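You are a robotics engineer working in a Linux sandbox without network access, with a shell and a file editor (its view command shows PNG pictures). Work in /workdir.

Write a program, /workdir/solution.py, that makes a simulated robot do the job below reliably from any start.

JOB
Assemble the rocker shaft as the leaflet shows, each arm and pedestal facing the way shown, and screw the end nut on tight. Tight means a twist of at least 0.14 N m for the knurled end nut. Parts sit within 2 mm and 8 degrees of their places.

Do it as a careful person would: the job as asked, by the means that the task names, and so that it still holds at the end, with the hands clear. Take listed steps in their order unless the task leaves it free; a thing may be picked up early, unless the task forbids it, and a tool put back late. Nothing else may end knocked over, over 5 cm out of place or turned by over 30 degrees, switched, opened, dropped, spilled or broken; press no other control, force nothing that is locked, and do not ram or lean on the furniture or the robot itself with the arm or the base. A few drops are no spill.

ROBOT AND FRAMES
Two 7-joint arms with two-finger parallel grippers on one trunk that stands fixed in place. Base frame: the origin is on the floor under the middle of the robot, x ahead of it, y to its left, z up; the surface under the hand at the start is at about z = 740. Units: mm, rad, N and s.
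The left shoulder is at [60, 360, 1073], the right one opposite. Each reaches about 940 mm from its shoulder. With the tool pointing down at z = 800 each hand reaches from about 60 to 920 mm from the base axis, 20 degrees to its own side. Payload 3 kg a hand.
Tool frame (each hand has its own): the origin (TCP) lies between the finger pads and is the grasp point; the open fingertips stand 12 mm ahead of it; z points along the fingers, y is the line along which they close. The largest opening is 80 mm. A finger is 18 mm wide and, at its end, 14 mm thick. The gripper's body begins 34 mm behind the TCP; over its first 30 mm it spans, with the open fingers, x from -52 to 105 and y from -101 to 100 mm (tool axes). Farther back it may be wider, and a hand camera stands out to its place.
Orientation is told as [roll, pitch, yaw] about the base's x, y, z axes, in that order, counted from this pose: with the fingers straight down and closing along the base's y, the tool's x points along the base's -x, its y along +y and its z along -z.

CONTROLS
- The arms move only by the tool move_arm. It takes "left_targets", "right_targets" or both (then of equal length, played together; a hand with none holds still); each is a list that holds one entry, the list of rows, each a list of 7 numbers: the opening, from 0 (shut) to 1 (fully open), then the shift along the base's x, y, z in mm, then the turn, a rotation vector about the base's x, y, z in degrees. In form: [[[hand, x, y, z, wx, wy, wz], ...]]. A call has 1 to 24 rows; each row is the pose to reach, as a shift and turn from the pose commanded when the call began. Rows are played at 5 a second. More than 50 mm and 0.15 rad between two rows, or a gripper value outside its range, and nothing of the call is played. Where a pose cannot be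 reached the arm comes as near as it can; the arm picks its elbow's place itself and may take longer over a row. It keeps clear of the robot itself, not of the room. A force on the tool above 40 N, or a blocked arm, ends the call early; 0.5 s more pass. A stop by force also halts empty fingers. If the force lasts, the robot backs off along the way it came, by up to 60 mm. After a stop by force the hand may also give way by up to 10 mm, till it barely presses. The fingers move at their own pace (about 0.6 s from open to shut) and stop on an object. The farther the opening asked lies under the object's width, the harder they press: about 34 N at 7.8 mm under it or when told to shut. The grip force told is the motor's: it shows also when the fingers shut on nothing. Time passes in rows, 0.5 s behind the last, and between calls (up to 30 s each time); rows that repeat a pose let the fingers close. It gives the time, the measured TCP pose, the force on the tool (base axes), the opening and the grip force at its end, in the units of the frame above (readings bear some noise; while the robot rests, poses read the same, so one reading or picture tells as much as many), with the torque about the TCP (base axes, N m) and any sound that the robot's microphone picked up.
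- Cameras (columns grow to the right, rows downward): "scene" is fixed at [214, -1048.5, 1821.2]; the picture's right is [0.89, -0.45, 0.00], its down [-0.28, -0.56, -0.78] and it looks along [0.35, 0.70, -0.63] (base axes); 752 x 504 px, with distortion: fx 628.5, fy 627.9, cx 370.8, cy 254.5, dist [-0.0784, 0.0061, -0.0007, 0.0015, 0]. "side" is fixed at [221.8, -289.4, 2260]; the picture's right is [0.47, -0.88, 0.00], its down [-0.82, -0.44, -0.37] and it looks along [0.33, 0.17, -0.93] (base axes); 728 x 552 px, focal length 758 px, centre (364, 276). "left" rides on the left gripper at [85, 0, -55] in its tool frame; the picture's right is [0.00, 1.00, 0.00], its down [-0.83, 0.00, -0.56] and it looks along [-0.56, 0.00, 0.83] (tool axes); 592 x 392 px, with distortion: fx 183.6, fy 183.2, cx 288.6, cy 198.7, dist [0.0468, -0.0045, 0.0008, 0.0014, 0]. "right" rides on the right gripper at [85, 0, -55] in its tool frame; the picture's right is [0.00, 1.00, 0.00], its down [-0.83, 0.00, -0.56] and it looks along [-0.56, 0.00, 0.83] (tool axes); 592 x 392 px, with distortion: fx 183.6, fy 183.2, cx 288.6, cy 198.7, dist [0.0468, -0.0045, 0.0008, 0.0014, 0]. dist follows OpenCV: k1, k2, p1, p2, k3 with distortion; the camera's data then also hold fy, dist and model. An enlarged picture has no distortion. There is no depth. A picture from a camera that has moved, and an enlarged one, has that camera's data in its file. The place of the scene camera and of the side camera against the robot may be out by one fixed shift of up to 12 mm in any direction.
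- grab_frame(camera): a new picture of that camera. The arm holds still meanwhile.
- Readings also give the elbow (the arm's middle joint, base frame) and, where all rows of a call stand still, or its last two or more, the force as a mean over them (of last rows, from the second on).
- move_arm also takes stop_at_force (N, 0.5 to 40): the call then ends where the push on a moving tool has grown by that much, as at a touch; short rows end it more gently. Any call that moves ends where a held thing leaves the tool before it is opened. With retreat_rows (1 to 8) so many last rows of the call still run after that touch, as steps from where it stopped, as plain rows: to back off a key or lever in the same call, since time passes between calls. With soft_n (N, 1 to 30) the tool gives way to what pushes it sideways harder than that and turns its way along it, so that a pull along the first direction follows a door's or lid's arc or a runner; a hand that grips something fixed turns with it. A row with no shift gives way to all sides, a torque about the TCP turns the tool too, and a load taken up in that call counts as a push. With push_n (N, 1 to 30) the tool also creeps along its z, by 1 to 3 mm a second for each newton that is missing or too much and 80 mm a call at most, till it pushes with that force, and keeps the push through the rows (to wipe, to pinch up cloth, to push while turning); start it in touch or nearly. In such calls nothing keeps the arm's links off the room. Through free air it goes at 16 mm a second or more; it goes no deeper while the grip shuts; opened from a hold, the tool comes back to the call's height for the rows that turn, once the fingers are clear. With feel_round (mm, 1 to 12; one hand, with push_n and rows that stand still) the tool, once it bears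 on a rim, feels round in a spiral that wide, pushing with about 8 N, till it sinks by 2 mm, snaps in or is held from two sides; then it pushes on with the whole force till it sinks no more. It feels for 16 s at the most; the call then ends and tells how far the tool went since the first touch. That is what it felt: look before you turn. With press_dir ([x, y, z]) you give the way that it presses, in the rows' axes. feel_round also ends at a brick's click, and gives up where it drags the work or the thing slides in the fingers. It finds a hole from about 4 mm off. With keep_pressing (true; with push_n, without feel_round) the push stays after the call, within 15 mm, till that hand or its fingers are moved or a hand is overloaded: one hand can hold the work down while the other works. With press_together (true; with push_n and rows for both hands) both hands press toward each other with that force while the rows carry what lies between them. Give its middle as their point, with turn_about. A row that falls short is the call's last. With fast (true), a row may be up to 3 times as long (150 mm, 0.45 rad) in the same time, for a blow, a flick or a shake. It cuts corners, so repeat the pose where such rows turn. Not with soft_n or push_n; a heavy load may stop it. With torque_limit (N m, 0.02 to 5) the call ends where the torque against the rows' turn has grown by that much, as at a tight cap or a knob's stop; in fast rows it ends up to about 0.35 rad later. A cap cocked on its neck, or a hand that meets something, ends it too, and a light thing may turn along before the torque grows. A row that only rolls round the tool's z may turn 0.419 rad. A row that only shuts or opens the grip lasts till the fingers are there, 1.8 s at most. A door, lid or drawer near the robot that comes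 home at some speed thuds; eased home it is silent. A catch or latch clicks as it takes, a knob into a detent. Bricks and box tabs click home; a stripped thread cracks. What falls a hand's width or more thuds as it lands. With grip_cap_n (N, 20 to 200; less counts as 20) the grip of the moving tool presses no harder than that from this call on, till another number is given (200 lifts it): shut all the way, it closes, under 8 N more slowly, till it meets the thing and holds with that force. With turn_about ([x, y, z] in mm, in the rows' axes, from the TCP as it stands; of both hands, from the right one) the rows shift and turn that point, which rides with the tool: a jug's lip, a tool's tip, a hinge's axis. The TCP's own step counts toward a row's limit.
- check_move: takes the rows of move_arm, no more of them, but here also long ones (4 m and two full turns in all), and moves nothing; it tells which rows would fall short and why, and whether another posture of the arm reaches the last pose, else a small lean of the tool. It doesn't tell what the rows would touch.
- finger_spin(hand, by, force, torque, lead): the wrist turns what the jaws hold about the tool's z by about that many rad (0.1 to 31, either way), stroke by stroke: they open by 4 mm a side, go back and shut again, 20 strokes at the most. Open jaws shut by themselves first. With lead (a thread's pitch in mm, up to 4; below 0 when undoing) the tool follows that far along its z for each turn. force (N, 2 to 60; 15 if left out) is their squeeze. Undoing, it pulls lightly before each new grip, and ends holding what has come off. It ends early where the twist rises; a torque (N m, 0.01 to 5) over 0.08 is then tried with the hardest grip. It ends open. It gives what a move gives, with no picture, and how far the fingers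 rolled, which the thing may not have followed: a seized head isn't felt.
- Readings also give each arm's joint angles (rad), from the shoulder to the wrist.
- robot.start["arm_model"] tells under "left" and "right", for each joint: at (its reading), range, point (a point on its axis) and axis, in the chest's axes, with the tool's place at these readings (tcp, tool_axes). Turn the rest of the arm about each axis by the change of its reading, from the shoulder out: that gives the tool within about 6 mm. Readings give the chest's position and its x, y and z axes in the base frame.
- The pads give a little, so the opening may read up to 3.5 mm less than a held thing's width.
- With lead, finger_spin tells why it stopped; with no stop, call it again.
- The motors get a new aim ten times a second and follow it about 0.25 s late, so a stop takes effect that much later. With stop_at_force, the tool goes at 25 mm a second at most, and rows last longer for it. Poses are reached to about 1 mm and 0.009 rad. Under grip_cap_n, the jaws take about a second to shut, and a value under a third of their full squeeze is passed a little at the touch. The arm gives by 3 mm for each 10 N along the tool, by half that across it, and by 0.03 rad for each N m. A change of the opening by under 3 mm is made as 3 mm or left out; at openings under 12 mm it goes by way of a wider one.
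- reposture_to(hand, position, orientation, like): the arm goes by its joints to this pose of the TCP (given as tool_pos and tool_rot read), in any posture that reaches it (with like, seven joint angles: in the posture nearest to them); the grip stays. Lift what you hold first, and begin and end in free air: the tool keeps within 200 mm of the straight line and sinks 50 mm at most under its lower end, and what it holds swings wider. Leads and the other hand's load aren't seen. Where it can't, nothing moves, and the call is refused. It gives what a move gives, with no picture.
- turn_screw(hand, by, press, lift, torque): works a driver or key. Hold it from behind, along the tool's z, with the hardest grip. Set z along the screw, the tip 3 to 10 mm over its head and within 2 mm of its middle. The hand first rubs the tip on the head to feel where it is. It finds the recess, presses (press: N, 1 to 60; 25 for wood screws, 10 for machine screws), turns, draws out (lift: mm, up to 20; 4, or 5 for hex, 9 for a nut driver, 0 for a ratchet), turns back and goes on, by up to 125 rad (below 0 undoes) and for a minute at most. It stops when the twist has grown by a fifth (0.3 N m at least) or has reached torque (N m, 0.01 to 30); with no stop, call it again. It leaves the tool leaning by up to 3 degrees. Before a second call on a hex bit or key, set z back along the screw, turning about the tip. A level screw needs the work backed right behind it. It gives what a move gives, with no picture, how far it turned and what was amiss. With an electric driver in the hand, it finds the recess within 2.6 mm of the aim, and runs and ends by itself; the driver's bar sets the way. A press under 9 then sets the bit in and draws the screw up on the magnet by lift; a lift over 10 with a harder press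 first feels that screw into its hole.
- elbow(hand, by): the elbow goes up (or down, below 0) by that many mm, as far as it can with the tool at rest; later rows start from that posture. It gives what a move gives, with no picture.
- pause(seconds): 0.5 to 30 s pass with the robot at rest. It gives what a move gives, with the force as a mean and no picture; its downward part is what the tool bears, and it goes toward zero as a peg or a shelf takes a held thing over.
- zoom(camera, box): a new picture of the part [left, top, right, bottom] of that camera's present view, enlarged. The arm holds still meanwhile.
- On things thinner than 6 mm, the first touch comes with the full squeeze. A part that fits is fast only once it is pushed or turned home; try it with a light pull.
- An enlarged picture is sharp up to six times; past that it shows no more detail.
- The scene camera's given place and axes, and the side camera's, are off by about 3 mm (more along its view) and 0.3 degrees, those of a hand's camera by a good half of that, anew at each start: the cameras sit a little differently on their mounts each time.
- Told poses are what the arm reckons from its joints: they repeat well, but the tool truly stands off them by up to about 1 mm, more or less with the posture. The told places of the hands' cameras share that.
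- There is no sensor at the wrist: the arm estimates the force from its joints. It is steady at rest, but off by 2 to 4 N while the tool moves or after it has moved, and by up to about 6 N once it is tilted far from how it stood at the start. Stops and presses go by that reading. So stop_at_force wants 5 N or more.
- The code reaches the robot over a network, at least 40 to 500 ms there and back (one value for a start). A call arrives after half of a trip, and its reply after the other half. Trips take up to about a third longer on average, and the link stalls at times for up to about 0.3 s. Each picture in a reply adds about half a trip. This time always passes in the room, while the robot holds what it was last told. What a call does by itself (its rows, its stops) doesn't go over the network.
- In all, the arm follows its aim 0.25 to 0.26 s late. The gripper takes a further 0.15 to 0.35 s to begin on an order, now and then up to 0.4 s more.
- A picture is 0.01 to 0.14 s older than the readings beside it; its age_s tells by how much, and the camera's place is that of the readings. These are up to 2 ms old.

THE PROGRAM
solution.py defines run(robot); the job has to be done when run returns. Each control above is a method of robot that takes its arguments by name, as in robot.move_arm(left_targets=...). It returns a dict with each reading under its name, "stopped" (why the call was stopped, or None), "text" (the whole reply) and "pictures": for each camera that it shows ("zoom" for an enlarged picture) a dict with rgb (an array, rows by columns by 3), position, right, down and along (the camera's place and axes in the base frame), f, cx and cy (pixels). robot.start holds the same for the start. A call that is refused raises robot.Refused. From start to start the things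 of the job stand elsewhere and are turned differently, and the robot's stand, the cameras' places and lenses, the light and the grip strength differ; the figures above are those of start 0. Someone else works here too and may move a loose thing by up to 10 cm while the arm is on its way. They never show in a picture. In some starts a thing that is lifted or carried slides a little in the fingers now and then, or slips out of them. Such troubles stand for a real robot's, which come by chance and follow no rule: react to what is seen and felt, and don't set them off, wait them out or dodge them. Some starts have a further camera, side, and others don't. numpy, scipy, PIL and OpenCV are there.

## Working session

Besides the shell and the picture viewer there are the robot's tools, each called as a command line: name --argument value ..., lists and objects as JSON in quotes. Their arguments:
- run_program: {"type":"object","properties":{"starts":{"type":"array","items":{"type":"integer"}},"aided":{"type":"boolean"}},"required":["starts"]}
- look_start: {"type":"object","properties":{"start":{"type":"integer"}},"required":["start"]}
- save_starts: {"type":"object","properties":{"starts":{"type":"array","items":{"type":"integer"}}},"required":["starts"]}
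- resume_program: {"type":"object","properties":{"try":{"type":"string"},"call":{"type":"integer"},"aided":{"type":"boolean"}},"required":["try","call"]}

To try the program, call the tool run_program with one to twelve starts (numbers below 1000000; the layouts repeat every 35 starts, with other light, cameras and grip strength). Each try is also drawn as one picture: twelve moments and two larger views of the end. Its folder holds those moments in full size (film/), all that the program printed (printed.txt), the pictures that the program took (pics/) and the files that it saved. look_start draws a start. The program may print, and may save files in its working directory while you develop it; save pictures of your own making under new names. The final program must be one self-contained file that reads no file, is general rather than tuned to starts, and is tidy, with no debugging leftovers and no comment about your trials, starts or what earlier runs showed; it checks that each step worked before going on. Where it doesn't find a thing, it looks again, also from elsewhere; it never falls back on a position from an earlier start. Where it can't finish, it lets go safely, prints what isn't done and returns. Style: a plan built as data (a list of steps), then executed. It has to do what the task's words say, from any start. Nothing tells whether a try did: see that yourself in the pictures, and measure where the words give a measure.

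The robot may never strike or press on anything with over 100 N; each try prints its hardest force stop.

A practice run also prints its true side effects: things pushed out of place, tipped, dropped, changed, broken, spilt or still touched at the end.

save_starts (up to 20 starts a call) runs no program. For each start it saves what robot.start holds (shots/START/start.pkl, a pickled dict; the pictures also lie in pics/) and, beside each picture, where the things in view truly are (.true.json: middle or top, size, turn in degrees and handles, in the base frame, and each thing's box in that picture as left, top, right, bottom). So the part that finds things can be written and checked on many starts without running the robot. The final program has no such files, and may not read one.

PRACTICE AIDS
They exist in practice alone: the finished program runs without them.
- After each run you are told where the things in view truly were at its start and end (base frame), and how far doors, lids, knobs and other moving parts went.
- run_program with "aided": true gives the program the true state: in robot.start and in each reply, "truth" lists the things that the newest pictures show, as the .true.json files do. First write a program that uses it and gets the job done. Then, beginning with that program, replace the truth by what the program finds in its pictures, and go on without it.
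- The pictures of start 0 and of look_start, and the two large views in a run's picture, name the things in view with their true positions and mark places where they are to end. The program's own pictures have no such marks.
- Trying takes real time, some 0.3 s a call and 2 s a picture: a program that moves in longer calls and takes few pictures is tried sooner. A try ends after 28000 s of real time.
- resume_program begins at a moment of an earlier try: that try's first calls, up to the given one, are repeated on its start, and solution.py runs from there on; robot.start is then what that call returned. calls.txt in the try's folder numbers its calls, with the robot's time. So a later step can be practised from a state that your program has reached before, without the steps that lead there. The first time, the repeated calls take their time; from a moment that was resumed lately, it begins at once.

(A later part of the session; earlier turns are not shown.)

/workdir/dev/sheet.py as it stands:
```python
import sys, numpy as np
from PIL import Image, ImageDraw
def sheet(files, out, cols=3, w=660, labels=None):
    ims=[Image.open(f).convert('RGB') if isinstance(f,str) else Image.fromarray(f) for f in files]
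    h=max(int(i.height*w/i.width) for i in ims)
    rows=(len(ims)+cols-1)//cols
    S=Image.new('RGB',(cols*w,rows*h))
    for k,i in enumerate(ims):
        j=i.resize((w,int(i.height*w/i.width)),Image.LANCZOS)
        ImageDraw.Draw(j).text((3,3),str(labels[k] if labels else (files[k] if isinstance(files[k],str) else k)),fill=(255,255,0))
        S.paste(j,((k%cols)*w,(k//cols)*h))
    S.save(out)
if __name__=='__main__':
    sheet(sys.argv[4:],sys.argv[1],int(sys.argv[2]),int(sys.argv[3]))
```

View /workdir/dev/a.png

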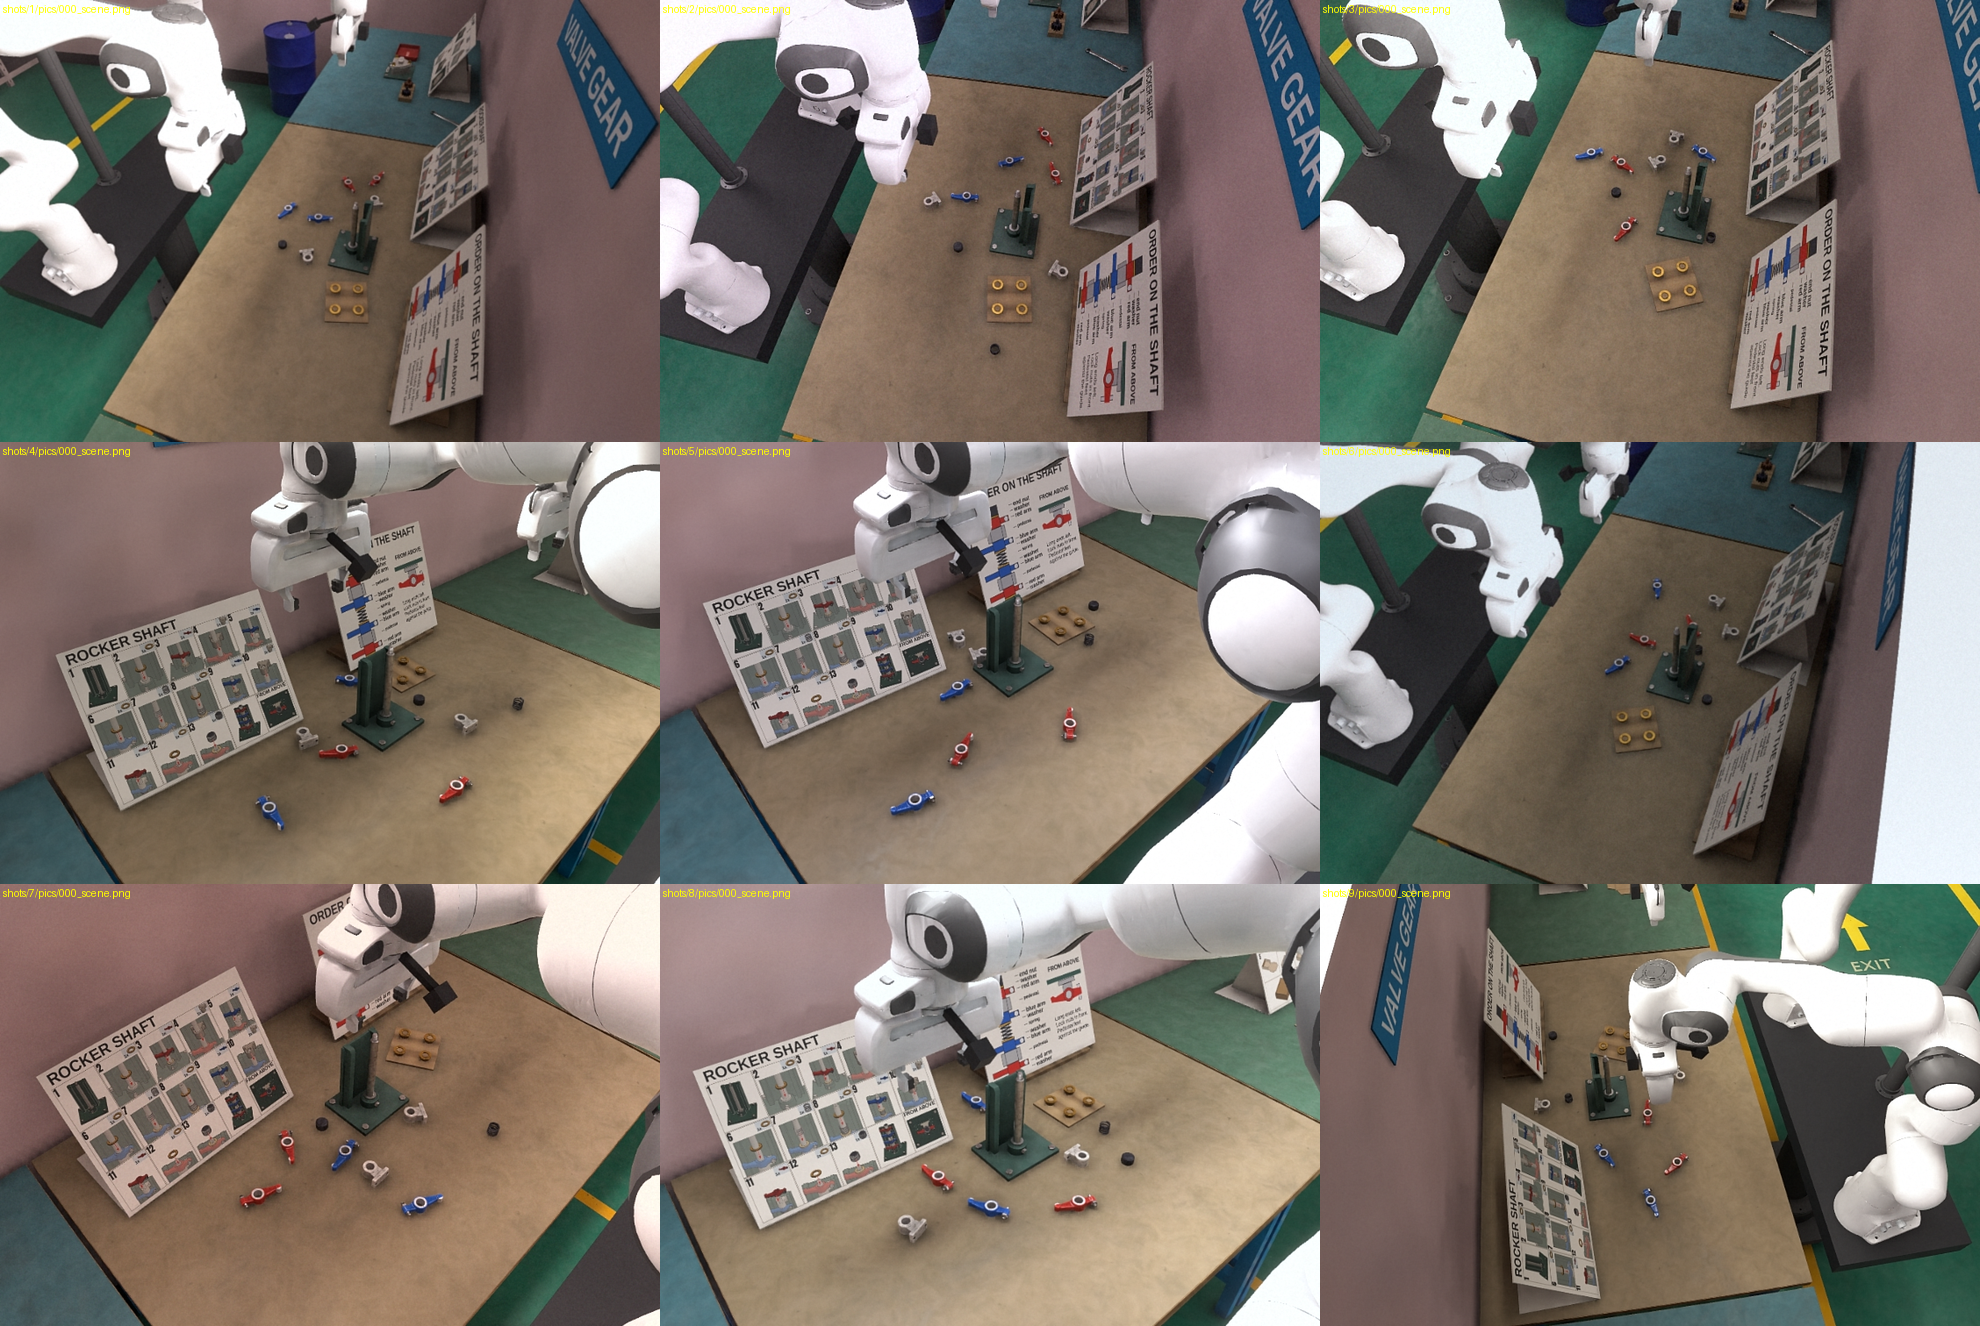

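```bash
cd /workdir; python3 - <<'E'
import json,glob,pickle,numpy as np
d=pickle.load(open(f'shots/0/start.pkl','rb')); print(list(d))
for s in range(35):
    T={}
    for f in glob.glob(f'shots/{s}/pics/*.true.json'):
        for t in json.load(open(f))['things']:
            T[(t['name'],tuple(t['centre']))]=t
    d=pickle.load(open(f'shots/{s}/start.pkl','rb'))
    P=d['pictures']
    print(s,len(T),len(P),np.round(d['left_tool_pos']),np.round(d['right_tool_pos']),np.round(P['scene']['position']),np.round(P['side']['position']) if 'side' in P else None, P['left']['rgb'].shape,P['left']['f'])
    print('   ',' '.join(f"{t['name'].split()[0][:1]+t['name'].split()[-1][:1]}({t['centre'][0]:.0f},{t['centre'][1]:.0f},{t['centre'][2]:.0f},{t['yaw']:.0f})" for k,t in sorted(T.items())))
    if s<2: print('   ',{(t['name'],tuple(t['size']),t['tilt']) for t in T.values()})
E
```

```text
['stopped', 'text', 't', 'left_tool_pos', 'left_tool_rot', 'left_force', 'left_wrist_torque', 'left_gripper_width', 'left_grip_force', 'left_joint angles', 'left_elbow', 'right_tool_pos', 'right_tool_rot', 'right_force', 'right_wrist_torque', 'right_gripper_width', 'right_grip_force', 'right_joint angles', 'right_elbow', 'chest position', 'chest axes', 'pictures', 'arm_model']
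0 12 4 [ 632.  145. 1181.] [ 494. -291. 1116.] [  214. -1048.  1821.] [ 222. -289. 2260.] (392, 592, 3) 183.6
    ba(583,309,749,149) ba(821,79,749,70) kn(914,-177,749,140) ra(536,35,749,-141) ra(630,185,749,54) sp(613,-93,751,-67) sp(648,74,751,-56) sw(757,-222,756,-78) sw(777,-282,756,-72) sw(814,-203,756,-69) sw(834,-264,756,-80) ss(710,53,752,49)
    {('shaft pedestal', (42.0, 44.0, 22.0), 0), ('knurled end nut', (26.0, 26.0, 18.0), 0), ('shaft washer', (28.0, 28.0, 3.0), 0), ('red rocker arm', (80.0, 30.0, 18.0), 0), ('spacer spring', (23.0, 23.0, 24.0), 0), ('blue rocker arm', (80.0, 30.0, 18.0), 0)}
1 12 4 [ 661.  217. 1194.] [ 545. -300. 1164.] [ 890. -769. 1618.] [ 318. -216. 1888.] (392, 592, 3) 183.6
    ba(532,19,749,71) ba(642,19,749,-163) kn(566,-118,749,8) ra(693,200,749,133) ra(777,257,749,-108) sp(653,-144,751,27) sp(795,135,751,-155) sw(759,-226,756,-82) sw(775,-288,756,-76) sw(817,-211,756,-73) sw(833,-273,756,-84) ss(785,56,752,-130)
    {('shaft pedestal', (42.0, 44.0, 22.0), 0), ('knurled end nut', (26.0, 26.0, 18.0), 0), ('shaft washer', (28.0, 28.0, 3.0), 0), ('red rocker arm', (80.0, 30.0, 18.0), 0), ('spacer spring', (23.0, 23.0, 24.0), 0), ('blue rocker arm', (80.0, 30.0, 18.0), 0)}
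2 12 4 [ 602.  313. 1202.] [ 535. -166. 1192.] [ 753. -596. 1732.] [ 253.  822. 1135.] (392, 592, 3) 183.6
    ba(563,56,749,9) ba(673,217,749,-149) kn(581,-105,749,-22) ra(769,340,749,130) ra(808,193,749,-64) sp(472,23,751,-46) sp(856,-127,751,67) sw(705,-196,756,-86) sw(715,-259,756,-80) sw(764,-186,756,-77) sw(774,-249,756,-88) ss(726,-357,752,-164)
3 12 4 [ 646.  150. 1109.] [ 516. -275. 1213.] [ 823. -676. 1722.] [ 118.  107. 2256.] (392, 592, 3) 183.6
    ba(474,108,749,36) ba(790,192,749,154) kn(583,-1,749,177) ra(576,97,749,154) ra(638,-108,749,72) sp(669,126,751,129) sp(696,223,751,-8) sw(745,-207,756,-69) sw(774,-264,756,-63) sw(798,-180,756,-60) sw(828,-236,756,-71) ss(852,-80,752,-175)
4 13 4 [ 640.  246. 1139.] [ 496. -196. 1142.] [ 117.  715. 1465.] [ 797.   96. 1934.] (392, 592, 3) 183.6
    ba(640,357,749,-6) ba(832,-43,749,33) kn(670,-100,749,173) ll(914,341,873,-94) ra(446,76,749,-89) ra(669,161,749,-119) sp(548,-100,751,85) sp(751,182,751,76) sw(740,-194,756,-95) sw(745,-130,756,-101) sw(799,-199,756,-103) sw(805,-135,756,-92) ss(501,-251,752,109)
5 13 4 [ 563.  351. 1158.] [ 517. -148. 1123.] [  13.  723. 1580.] [ 820.  209. 2308.] (392, 592, 3) 183.6
    ba(522,454,749,-100) ba(699,215,749,-86) kn(715,-251,749,-168) ra(476,103,749,135) ra(565,308,749,120) sp(752,102,751,-25) sp(832,104,751,-109) sw(687,-164,756,-94) sw(691,-101,756,-100) sw(746,-169,756,-102) sw(751,-105,756,-91) ss(627,-132,752,-4) wr(719,-135,749,-94)
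6 12 4 [ 499.  145. 1152.] [ 528. -254. 1204.] [ 956. -827. 1934.] [ 348.  700. 1687.] (392, 592, 3) 183.6
    ba(567,0,749,64) ba(571,317,749,113) kn(824,-24,749,165) ra(597,105,749,-3) ra(712,204,749,-49) sp(750,320,751,-104) sp(824,216,751,91) sw(638,-151,756,-68) sw(668,-208,756,-62) sw(692,-123,756,-59) sw(721,-180,756,-70) ss(756,125,752,155)
7 12 4 [ 547.  171. 1156.] [ 485. -248. 1212.] [ 174.  638. 1629.] [ 368.  -94. 1914.] (392, 592, 3) 183.6
    ba(431,134,749,69) ba(607,158,749,-73) kn(696,135,749,43) ra(653,335,749,75) ra(700,222,749,-27) sp(541,149,751,92) sp(580,-21,751,145) sw(675,-175,756,-67) sw(706,-231,756,-61) sw(727,-145,756,-58) sw(759,-201,756,-69) ss(439,-106,752,-122)
8 13 4 [ 557.  375. 1112.] [ 535. -185. 1184.] [  47.  703. 1514.] [ 770.  159. 1928.] (392, 592, 3) 183.6
    ba(581,269,749,-148) ba(856,89,749,-170) kn(507,-37,749,-18) ll(887,406,873,-92) ra(486,136,749,-111) ra(707,298,749,-169) sp(572,39,751,-87) sp(632,405,751,111) sw(685,-50,756,-95) sw(687,-114,756,-89) sw(745,-48,756,-86) sw(747,-112,756,-97) ss(602,-73,752,115)
9 14 4 [ 581.  148. 1150.] [ 508. -370. 1163.] [ 683.  789. 2044.] [  63. -817. 1213.] (392, 592, 3) 183.6
    ba(595,264,749,-73) ba(700,110,749,-56) kn(823,-337,749,145) ll(859,281,873,-87) ra(515,165,749,-140) ra(570,-11,749,84) sp(459,-126,751,-145) sp(863,-75,751,-95) sw(587,-298,756,-115) sw(615,-240,756,-121) sw(642,-324,756,-123) sw(669,-266,756,-112) ss(788,-89,752,179) wr(628,-282,749,-115)
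10 12 4 [ 522.  184. 1156.] [ 474. -264. 1210.] [ 794. -610. 1753.] [ 299. -105. 1938.] (392, 592, 3) 183.6
    ba(620,-22,749,95) ba(708,242,749,124) kn(848,-200,749,98) ra(502,-53,749,-143) ra(590,259,749,-119) sp(690,125,751,134) sp(871,-77,751,2) sw(720,-152,756,-89) sw(728,-215,756,-83) sw(779,-144,756,-80) sw(787,-208,756,-91) ss(595,-253,752,81)
11 12 4 [ 527.  236. 1175.] [ 628. -223. 1190.] [ 776.  640. 1735.] [-119. -719. 2323.] (392, 592, 3) 183.6
    ba(682,256,749,-100) ba(730,371,749,134) kn(535,-19,749,-11) ra(566,220,749,95) ra(599,395,749,179) sp(441,245,751,-32) sp(598,-62,751,-5) sw(707,-75,756,-86) sw(718,-138,756,-80) sw(766,-64,756,-77) sw(777,-127,756,-88) ss(835,1,752,-137)
12 13 4 [ 522.  329. 1168.] [ 634. -197. 1134.] [ 529.  935. 1535.] [ 355.  162. 1910.] (392, 592, 3) 183.6
    ba(564,284,749,122) ba(704,286,749,-77) kn(567,-121,749,154) ra(587,482,749,-62) ra(761,387,749,-113) sp(516,71,751,92) sp(776,112,751,113) sw(644,-124,756,-95) sw(649,-60,756,-101) sw(704,-129,756,-103) sw(709,-66,756,-92) ss(578,-17,752,49) wr(676,-95,749,-95)
13 13 4 [ 558.   92. 1187.] [ 530. -348. 1130.] [ 869. -882. 1557.] [  90. -914. 1293.] (392, 592, 3) 183.6
    ba(756,4,749,-60) ba(853,-144,749,-40) kn(546,-453,749,174) ra(549,182,749,12) ra(638,73,749,-178) sp(495,-346,751,-104) sp(764,140,751,96) sw(645,-354,756,-92) sw(650,-418,756,-86) sw(705,-350,756,-83) sw(710,-413,756,-94) ss(749,-230,752,-102) wr(677,-384,749,-86)
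14 12 4 [ 576.  226. 1204.] [ 478. -258. 1162.] [ 673. -563. 1737.] [ 169.  910. 1168.] (392, 592, 3) 183.6
    ba(531,-87,749,117) ba(579,341,749,-125) kn(639,-285,749,-36) ra(625,255,749,-12) ra(798,-52,749,-177) sp(518,92,751,-56) sp(655,159,751,164) sw(649,-191,756,-107) sw(668,-130,756,-113) sw(706,-209,756,-115) sw(725,-148,756,-104) ss(552,166,752,167)
15 12 4 [ 496.  169. 1211.] [ 505. -249. 1186.] [ 514. -875. 1478.] [ 311. -104. 1908.] (392, 592, 3) 183.6
    ba(485,-57,749,-57) ba(633,282,749,-124) kn(465,-171,749,-137) ra(483,213,749,46) ra(615,55,749,-154) sp(569,-134,751,-25) sp(700,153,751,73) sw(713,-210,756,-78) sw(734,-270,756,-72) sw(770,-191,756,-69) sw(791,-251,756,-80) ss(649,-262,752,104)
16 12 4 [ 577.  259. 1198.] [ 533. -271. 1143.] [ 786. -859. 1872.] [  67. -610. 1372.] (392, 592, 3) 183.6
    ba(565,402,749,85) ba(570,189,749,-26) kn(795,35,749,-151) ra(595,-75,749,-83) ra(719,388,749,99) sp(657,339,751,77) sp(844,125,751,-44) sw(708,-70,756,-75) sw(731,-129,756,-69) sw(764,-48,756,-66) sw(787,-108,756,-77) ss(531,-133,752,-104)
17 13 4 [ 607.  219. 1186.] [ 568. -266. 1169.] [ 215.  589. 1641.] [  82.  157. 2193.] (392, 592, 3) 183.6
    ba(675,349,749,174) ba(779,-157,749,-102) kn(402,-207,749,125) ra(505,270,749,-169) ra(543,131,749,35) sp(573,-114,751,-77) sp(726,255,751,20) sw(640,-266,756,-95) sw(646,-202,756,-101) sw(700,-271,756,-103) sw(706,-207,756,-92) ss(680,-140,752,91) wr(673,-236,749,-95)
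18 14 4 [ 527.  174. 1126.] [ 591. -192. 1158.] [ 815.  613. 1689.] [ 267. -892. 1123.] (392, 592, 3) 183.6
    ba(519,103,749,-148) ba(526,-68,749,-89) kn(808,-123,749,107) ll(854,266,873,-81) ra(633,155,749,-46) ra(637,255,749,146) sp(438,239,751,54) sp(662,336,751,99) sw(681,-100,756,-95) sw(682,-164,756,-89) sw(741,-98,756,-86) sw(742,-162,756,-97) ss(677,-327,752,-130) wr(712,-131,749,-89)
19 13 4 [ 455.  280. 1149.] [ 578. -164. 1112.] [ 764.  858. 1630.] [ 288.  184. 1890.] (392, 592, 3) 183.6
    ba(519,169,749,154) ba(845,80,749,161) kn(676,-189,749,-107) ra(617,410,749,99) ra(705,302,749,81) sp(408,415,751,111) sp(511,68,751,101) sw(581,-52,756,-77) sw(602,-112,756,-71) sw(638,-32,756,-68) sw(659,-93,756,-79) ss(499,-28,752,-97) wr(620,-72,749,-71)
20 12 4 [ 521.  104. 1131.] [ 520. -276. 1153.] [ -17. -668. 1533.] [ 875.   31. 1938.] (392, 592, 3) 183.6
    ba(617,67,749,126) ba(695,158,749,-147) kn(733,-378,749,68) ra(490,3,749,-72) ra(546,-129,749,97) sp(722,51,751,17) sp(798,-36,751,153) sw(712,-206,756,-89) sw(720,-270,756,-83) sw(772,-199,756,-80) sw(780,-263,756,-91) ss(648,-212,752,-26)
21 13 4 [ 524.  138. 1135.] [ 562. -244. 1147.] [ 127. -812. 1532.] [ 787. -858. 1531.] (392, 592, 3) 183.6
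    ba(420,144,749,114) ba(498,-33,749,-139) kn(515,-219,749,-37) ra(609,314,749,-67) ra(694,294,749,81) sp(528,73,751,-88) sp(831,-114,751,-6) sw(664,-250,756,-95) sw(666,-314,756,-89) sw(724,-249,756,-86) sw(726,-313,756,-97) ss(731,48,752,95) wr(695,-282,749,-89)
22 12 4 [ 600.  272. 1214.] [ 668. -186. 1203.] [ 810.  684. 1738.] [ 376.  231. 1924.] (392, 592, 3) 183.6
    ba(459,131,749,-152) ba(586,350,749,121) kn(562,-91,749,-29) ra(501,312,749,102) ra(694,287,749,39) sp(667,-60,751,78) sp(797,246,751,-160) sw(747,-105,756,-70) sw(775,-162,756,-64) sw(801,-78,756,-61) sw(829,-136,756,-72) ss(711,-262,752,-179)
23 12 4 [ 512.  299. 1174.] [ 407.  -50. 1111.] [ 402. -536. 1619.] [ 457.   44. 1924.] (392, 592, 3) 183.6
    ba(555,154,749,-10) ba(752,465,749,67) kn(618,2,749,-178) ra(545,243,749,-86) ra(701,376,749,-157) sp(480,337,751,-26) sp(849,147,751,-40) sw(689,-64,756,-93) sw(693,-128,756,-87) sw(749,-60,756,-84) sw(753,-124,756,-95) ss(636,286,752,31)
24 12 4 [ 607.  298. 1165.] [ 587. -286. 1163.] [ 172.  810. 1470.] [ 386. -125. 1918.] (392, 592, 3) 183.6
    ba(535,367,749,-100) ba(767,239,749,-78) kn(606,-102,749,121) ra(600,-3,749,-117) ra(648,268,749,-46) sp(721,355,751,-69) sp(883,38,751,19) sw(758,-136,756,-110) sw(780,-75,756,-116) sw(815,-156,756,-118) sw(836,-96,756,-107) ss(534,162,752,-84)
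25 12 4 [ 566.  212. 1173.] [ 507. -170. 1137.] [ 905. -772. 2024.] [ 346. -242. 1876.] (392, 592, 3) 183.6
    ba(734,155,749,-163) ba(765,241,749,102) kn(584,-19,749,66) ra(529,297,749,64) ra(618,271,749,177) sp(574,82,751,-38) sp(890,-44,751,163) sw(748,-215,756,-100) sw(760,-152,756,-106) sw(808,-225,756,-108) sw(819,-162,756,-97) ss(668,-147,752,163)
26 13 4 [ 636.  176. 1176.] [ 473. -215. 1166.] [  96.  742. 1503.] [ 653. -379. 1940.] (392, 592, 3) 183.6
    ba(534,-153,749,175) ba(600,263,749,93) kn(785,-25,749,113) ll(884,247,873,-91) ra(431,-10,749,-168) ra(593,43,749,74) sp(517,-41,751,-73) sp(734,234,751,-64) sw(701,-283,756,-100) sw(712,-220,756,-106) sw(760,-293,756,-108) sw(771,-230,756,-97) ss(613,-285,752,142)
27 12 4 [ 418.  579. 1138.] [ 524. -352. 1115.] [ 585.  781. 1795.] [ 344.  173. 2030.] (392, 592, 3) 183.6
    ba(493,2,749,173) ba(772,141,749,4) kn(619,-77,749,4) ra(600,-175,749,-115) ra(842,-83,749,164) sp(758,198,751,-176) sp(825,320,751,73) sw(716,-168,756,-93) sw(720,-232,756,-87) sw(776,-165,756,-84) sw(780,-228,756,-95) ss(533,-177,752,-130)
28 13 4 [ 541.  229. 1143.] [ 518. -207. 1122.] [ 799. -933. 1973.] [ 178.  299. 2231.] (392, 592, 3) 183.6
    ba(466,179,749,37) ba(620,295,749,170) kn(441,-245,749,126) ra(632,80,749,-154) ra(736,228,749,-126) sp(460,-49,751,-131) sp(544,-76,751,-104) sw(647,-275,756,-109) sw(668,-214,756,-115) sw(703,-294,756,-117) sw(724,-234,756,-106) ss(509,-137,752,91) wr(685,-254,749,-109)
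29 12 4 [ 513.  253. 1202.] [ 538. -198. 1158.] [ -42.  745. 1644.] [ 548.   65. 2012.] (392, 592, 3) 183.6
    ba(428,254,749,47) ba(527,-62,749,94) kn(610,-153,749,135) ra(587,356,749,71) ra(819,136,749,-179) sp(566,88,751,8) sp(636,251,751,-5) sw(729,-69,756,-101) sw(742,-6,756,-107) sw(788,-81,756,-109) sw(800,-18,756,-98) ss(600,-98,752,-36)
30 12 4 [ 478.  220. 1117.] [ 485. -197. 1182.] [  942. -1035.  1749.] [ 277.  -36. 1886.] (392, 592, 3) 183.6
    ba(611,-96,749,60) ba(639,104,749,54) kn(835,-109,749,-170) ra(669,227,749,60) ra(816,104,749,-86) sp(584,197,751,-165) sp(828,4,751,178) sw(752,-260,756,-106) sw(770,-199,756,-112) sw(810,-277,756,-114) sw(828,-215,756,-103) ss(543,-102,752,-7)
31 12 4 [ 588.  313. 1176.] [ 598. -246. 1212.] [ 844. -523. 1696.] [  70.  894. 1351.] (392, 592, 3) 183.6
    ba(597,428,749,-94) ba(685,303,749,-88) kn(512,133,749,-73) ra(555,6,749,-113) ra(624,263,749,74) sp(730,217,751,67) sp(819,70,751,71) sw(674,-155,756,-107) sw(693,-93,756,-113) sw(732,-172,756,-115) sw(751,-111,756,-104) ss(553,-143,752,-10)
32 12 4 [ 475.  287. 1215.] [ 605. -204. 1215.] [   9.  802. 1464.] [ 873.  123. 1932.] (392, 592, 3) 183.6
    ba(555,195,749,95) ba(644,286,749,-140) kn(567,-113,749,-8) ra(522,398,749,78) ra(855,77,749,-1) sp(733,387,751,161) sp(774,210,751,25) sw(736,-9,756,-93) sw(739,-73,756,-87) sw(796,-6,756,-84) sw(799,-70,756,-95) ss(563,98,752,-156)
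33 12 4 [ 485.  302. 1150.] [ 596. -223. 1189.] [ 730.  919. 1488.] [ 153.  335. 2229.] (392, 592, 3) 183.6
    ba(635,468,749,-51) ba(800,65,749,174) kn(564,-212,749,42) ra(451,260,749,-124) ra(529,136,749,62) sp(613,-60,751,-147) sp(729,386,751,85) sw(721,-49,756,-82) sw(736,-112,756,-76) sw(779,-35,756,-73) sw(794,-97,756,-84) ss(706,199,752,22)
34 12 4 [ 610.  300. 1164.] [ 540. -205. 1152.] [ 895. -695. 1586.] [  33. -748. 1318.] (392, 592, 3) 183.6
    ba(485,153,749,137) ba(655,194,749,5) kn(651,-192,749,-56) ra(600,97,749,-179) ra(764,205,749,-54) sp(510,309,751,-72) sp(576,-15,751,-179) sw(747,-176,756,-101) sw(760,-113,756,-107) sw(806,-188,756,-109) sw(818,-125,756,-98) ss(577,-96,752,-48)
```

```bash
cd /workdir; cat > solution.py <<'E'
import numpy as np, time
def run(robot):
    print(robot.start.get('truth'))
    for cam,box in [('side',[260,20,480,220]),('side',[470,110,700,300]),('side',[350,220,450,320]),('side',[430,230,520,340]),('scene',[360,100,520,280]),('scene',[480,190,660,410]),('side',[230,250,350,380])]:
        r=robot.zoom(camera=cam,box=box)
        z=r['pictures']['zoom']
        print(r['text'][:300])
        print({k:(v if k!='rgb' else v.shape) for k,v in z.items()})
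    print(r['text'])
    print(list(r))
E
```

```text
(no output)
```

run_program --starts '[0]' --aided true

```text
start 0: the program ran to its end; ended at 4 s after 7 calls; force stops 0; side effects: none; picture: runs/003_start0/film.png
truly, at the start (base frame, mm): shaft washer middle [834.0, -264.0, 756.0], turned -80.0 degrees; red rocker arm middle [630.0, 185.0, 749.0], turned 54.0 degrees; shaft pedestal middle [648.0, 74.0, 751.0], turned -56.0 degrees; blue rocker arm middle [583.0, 309.0, 749.0], turned 149.0 degrees; shaft washer middle [814.0, -203.0, 756.0], turned -69.0 degrees; spacer spring middle [710.0, 53.0, 752.0], turned 49.0 degrees; shaft washer middle [777.0, -282.0, 756.0], turned -72.0 degrees; blue rocker arm middle [821.0, 79.0, 749.0], turned 70.0 degrees; shaft pedestal middle [613.0, -93.0, 751.0], turned -67.0 degrees; red rocker arm middle [536.0, 35.0, 749.0], turned -141.0 degrees; shaft washer middle [757.0, -222.0, 756.0], turned -78.0 degrees; knurled end nut middle [914.0, -177.0, 749.0], turned 140.0 degrees
truly, at the end (base frame, mm): shaft washer middle [834.0, -264.0, 756.0], turned -80.0 degrees; red rocker arm middle [630.0, 185.0, 749.0], turned 54.0 degrees; shaft pedestal middle [648.0, 74.0, 751.0], turned -56.0 degrees; blue rocker arm middle [583.0, 309.0, 749.0], turned 149.0 degrees; shaft washer middle [814.0, -203.0, 756.0], turned -69.0 degrees; spacer spring middle [710.0, 53.0, 752.0], turned 49.0 degrees; shaft washer middle [777.0, -282.0, 756.0], turned -72.0 degrees; blue rocker arm middle [821.0, 79.0, 749.0], turned 70.0 degrees; shaft pedestal middle [613.0, -93.0, 751.0], turned -67.0 degrees; red rocker arm middle [536.0, 35.0, 749.0], turned -141.0 degrees; shaft washer middle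 [757.0, -222.0, 756.0], turned -78.0 degrees; knurled end nut middle [914.0, -177.0, 749.0], turned 140.0 degrees
756.0], 'size': [28.0, 28.0, 3.0], 'yaw': -78.0, 'tilt': 0, 'foot_top_z': [755.0, 758.0]}, {'name': 'knurled end nut', 'centre': [914.0, -177.0, 749.0], 'size': [26.0, 26.0, 18.0], 'yaw': 140.0, 'tilt': 0, 'foot_top_z': [740.0, 758.0]}]
2.76 times; it has an f, cx and cy of its own
{'position': array([ 221.8, -289.4, 2260. ]), 'right': array([ 0.4714, -0.8819,  0.    ]), 'down': array([-0.8195, -0.438 , -0.3695]), 'along': array([ 0.3259,  0.1742, -0.9292]), 'f': 2092.9, 'cx': 347.4, 'cy': 706.6, 'age_s': 0.104, 'rgb': (552, 728, 3)}
2.91 times; it has an f, cx and cy of its own
{'position': array([ 221.8, -289.4, 2260. ]), 'right': array([ 0.4714, -0.8819,  0.    ]), 'down': array([-0.8195, -0.438 , -0.3695]), 'along': array([ 0.3259,  0.1742, -0.9292]), 'f': 2203.1, 'cx': -278.1, 'cy': 482.3, 'age_s': 0.112, 'rgb': (552, 728, 3)}
5.52 times; it has an f, cx and cy of its own
{'position': array([ 221.8, -289.4, 2260. ]), 'right': array([ 0.4714, -0.8819,  0.    ]), 'down': array([-0.8195, -0.438 , -0.3695]), 'along': array([ 0.3259,  0.1742, -0.9292]), 'f': 4185.8, 'cx': 165.3, 'cy': 309.1, 'age_s': 0.086, 'rgb': (552, 728, 3)}
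5.02 times; it has an f, cx and cy of its own
{'position': array([ 221.8, -289.4, 2260. ]), 'right': array([ 0.4714, -0.8819,  0.    ]), 'down': array([-0.8195, -0.438 , -0.3695]), 'along': array([ 0.3259,  0.1742, -0.9292]), 'f': 3805.3, 'cx': -193.0, 'cy': 230.8, 'age_s': 0.101, 'rgb': (552, 728, 3)}
2.77 times; it has an f, cx and cy of its own
{'position': array([  214. , -1048.5,  1821.2]), 'right': array([ 0.8948, -0.4464,  0.    ]), 'down': array([-0.2808, -0.5628, -0.7775]), 'along': array([ 0.3471,  0.6957, -0.6289]), 'f': 1743.3, 'cx': 182.6, 'cy': 432.1, 'age_s': 0.096, 'rgb': (503, 752, 3)}
2.24 times; it has an f, cx and cy of its own
{'position': array([  214. , -1048.5,  1821.2]), 'right': array([ 0.8948, -0.4464,  0.    ]), 'down': array([-0.2808, -0.5628, -0.7775]), 'along': array([ 0.3471,  0.6957, -0.6289]), 'f': 1408.7, 'cx': -77.5, 'cy': 146.9, 'age_s': 0.1, 'rgb': (503, 752, 3)}
4.25 times; it has an f, cx and cy of its own
{'position': array([ 221.8, -289.4, 2260. ]), 'right': array([ 0.4714, -0.8819,  0.    ]), 'down': array([-0.8195, -0.438 , -0.3695]), 'along': array([ 0.3259,  0.1742, -0.9292]), 'f': 3219.9, 'cx': 678.2, 'cy': 110.4, 'age_s': 0.102, 'rgb': (552, 728, 3)}
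4.25 times; it has an f, cx and cy of its own
['stopped', 'text', '4.25 times; it has an f, cx and cy of its own', 'truth', 'pictures']
```

```bash
cd /workdir; ls -R runs/003_start0; cat runs/003_start0/calls.txt; python3 dev/sheet.py dev/a.png 2 900 $(ls runs/003_start0/pics/*zoom*.png | head -4)
```

```text
runs/003_start0:
calls.txt
film
film.png
pics
printed.txt
solution.py

runs/003_start0/film:
00_0s.png
01_0s.png
02_0s.png
03_0s.png
04_0s.png
05_0s.png
06_4s.png
07_4s.png
08_4s.png
09_4s.png
10_4s.png
11_4s.png

runs/003_start0/pics:
000_left.json
000_left.png
000_right.json
000_right.png
000_scene.json
000_scene.png
000_side.json
000_side.png
001_zoom.json
001_zoom.png
002_zoom.json
002_zoom.png
003_zoom.json
003_zoom.png
004_zoom.json
004_zoom.png
005_zoom.json
005_zoom.png
006_zoom.json
006_zoom.png
007_zoom.json
007_zoom.png
1 0.2 s zoom
2 0.8 s zoom
3 1.4 s zoom
4 2.0 s zoom
5 2.6 s zoom
6 3.3 s zoom
7 3.8 s zoom
```

View /workdir/dev/a.png

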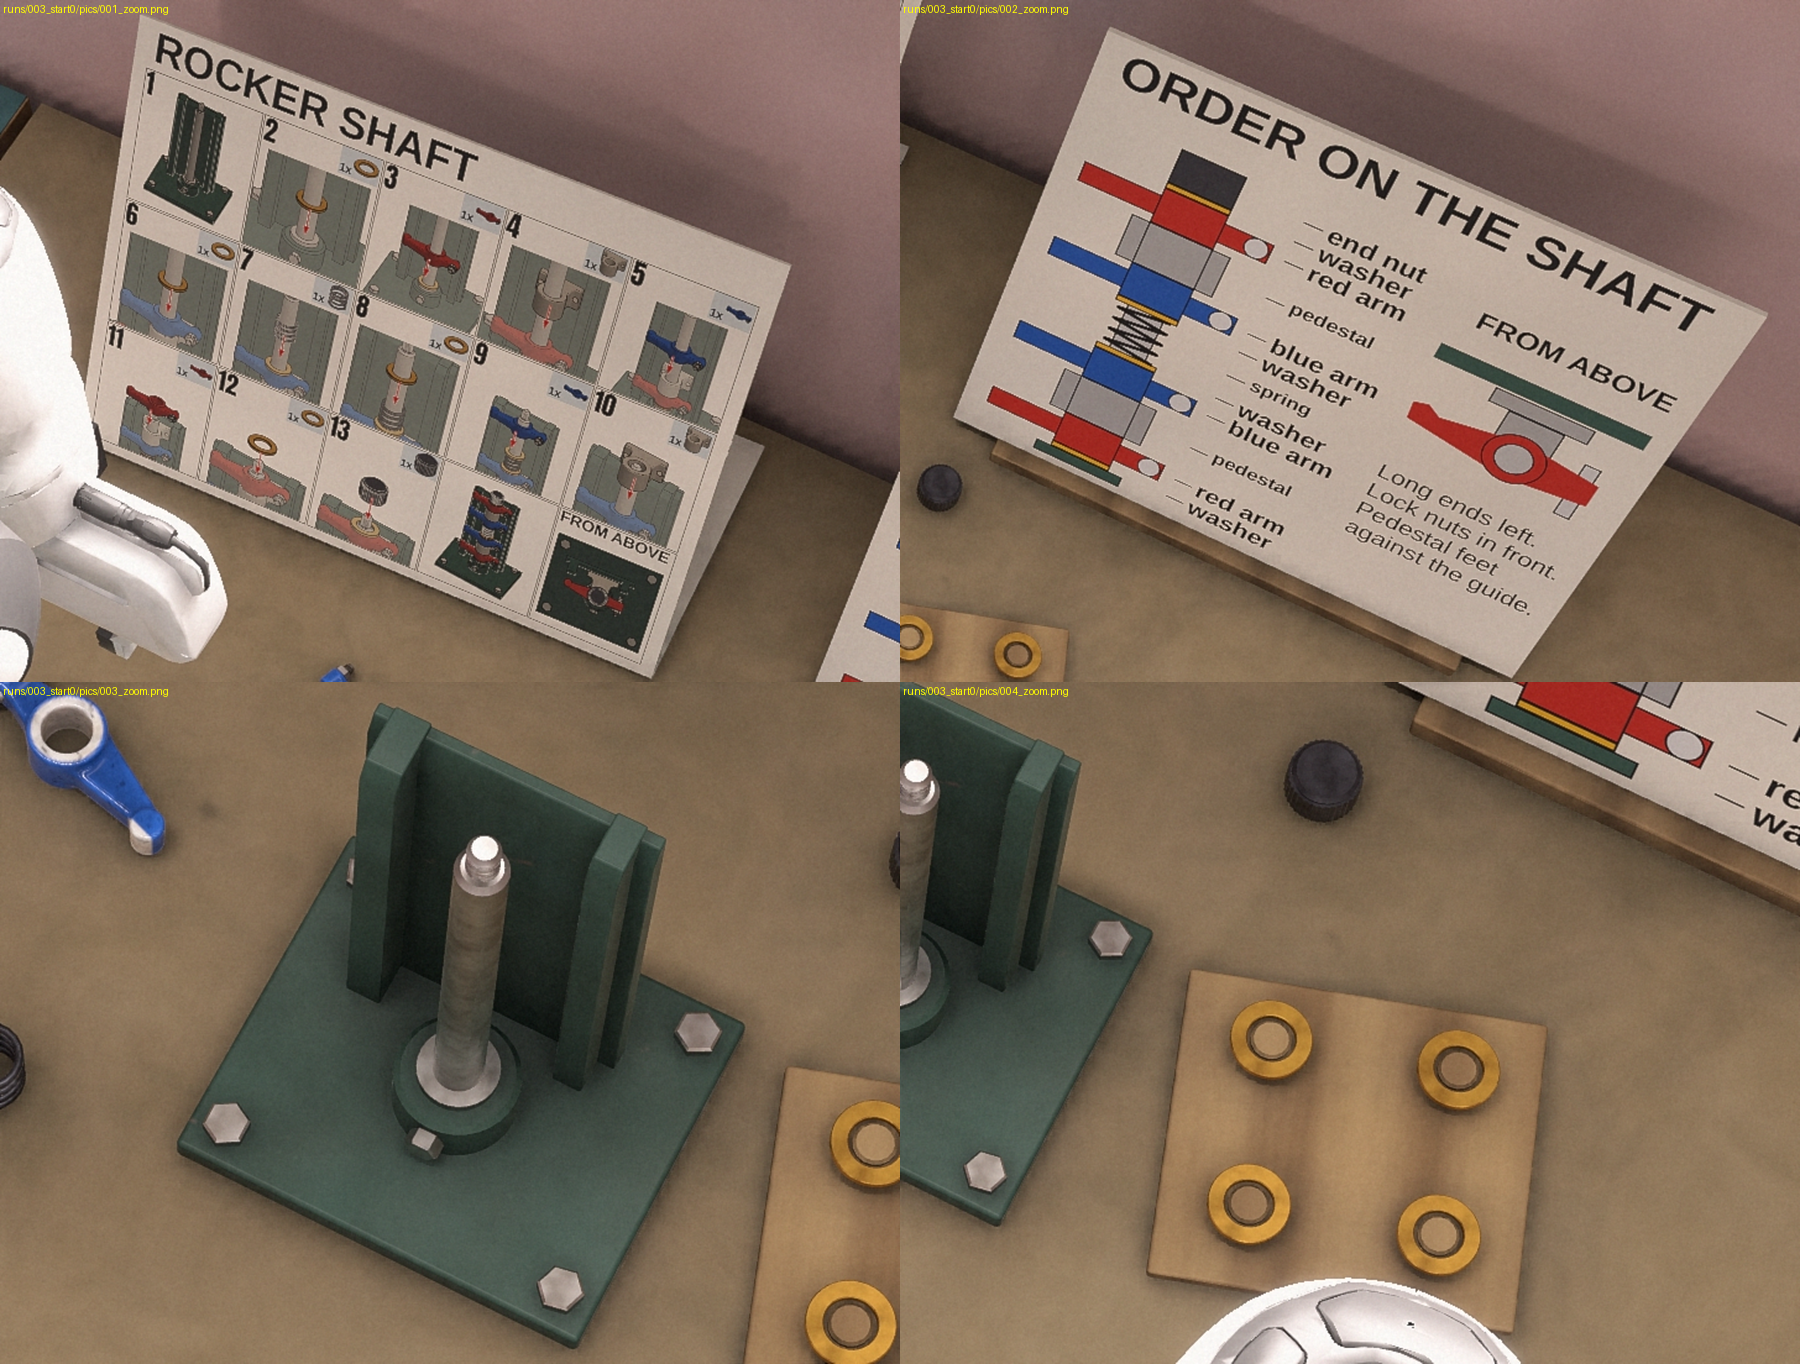

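```bash
cd /workdir; python3 dev/sheet.py dev/a.png 2 900 $(ls runs/003_start0/pics/*zoom*.png | tail -3); python3 - <<'E'
import json,glob
S=set()
for f in glob.glob('shots/*/pics/*.true.json'):
    for t in json.load(open(f))['things']:
        S.add((t['name'],tuple(t['size']),t['tilt'],tuple(t['foot_top_z']),tuple(t)))
for s in S: print(s)
E
python3 dev/sheet.py dev/b.png 5 400 $(for i in $(seq 0 34); do echo shots/$i/pics/000_right.png; done)
```

```text
('shaft washer', (28.0, 28.0, 3.0), 0, (755.0, 758.0), ('name', 'centre', 'size', 'yaw', 'tilt', 'foot_top_z'))
('spacer spring', (23.0, 23.0, 24.0), 0, (740.0, 764.0), ('name', 'centre', 'size', 'yaw', 'tilt', 'foot_top_z', 'box'))
('blue rocker arm', (80.0, 30.0, 18.0), 0, (740.0, 758.0), ('name', 'centre', 'size', 'yaw', 'tilt', 'foot_top_z', 'box'))
('shaft pedestal', (42.0, 44.0, 22.0), 0, (740.0, 762.0), ('name', 'centre', 'size', 'yaw', 'tilt', 'foot_top_z'))
('spacer spring', (23.0, 23.0, 24.0), 0, (740.0, 764.0), ('name', 'centre', 'size', 'yaw', 'tilt', 'foot_top_z'))
('red rocker arm', (80.0, 30.0, 18.0), 0, (740.0, 758.0), ('name', 'centre', 'size', 'yaw', 'tilt', 'foot_top_z'))
('knurled end nut', (26.0, 26.0, 18.0), 0, (740.0, 758.0), ('name', 'centre', 'size', 'yaw', 'tilt', 'foot_top_z', 'box'))
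('blue rocker arm', (80.0, 30.0, 18.0), 0, (740.0, 758.0), ('name', 'centre', 'size', 'yaw', 'tilt', 'foot_top_z'))
('washer rack', (124.0, 112.0, 18.0), 0, (740.0, 757.0), ('name', 'centre', 'size', 'yaw', 'tilt', 'foot_top_z', 'box'))
('knurled end nut', (26.0, 26.0, 18.0), 0, (740.0, 758.0), ('name', 'centre', 'size', 'yaw', 'tilt', 'foot_top_z'))
('red rocker arm', (80.0, 30.0, 18.0), 0, (740.0, 758.0), ('name', 'centre', 'size', 'yaw', 'tilt', 'foot_top_z', 'box'))
('shaft washer', (28.0, 28.0, 3.0), 0, (755.0, 758.0), ('name', 'centre', 'size', 'yaw', 'tilt', 'foot_top_z', 'box'))
('leaflet', (420.0, 193.0, 265.0), 0, (740.0, 1005.0), ('name', 'centre', 'size', 'yaw', 'tilt', 'foot_top_z', 'box'))
('shaft pedestal', (42.0, 44.0, 22.0), 0, (740.0, 762.0), ('name', 'centre', 'size', 'yaw', 'tilt', 'foot_top_z', 'box'))
```

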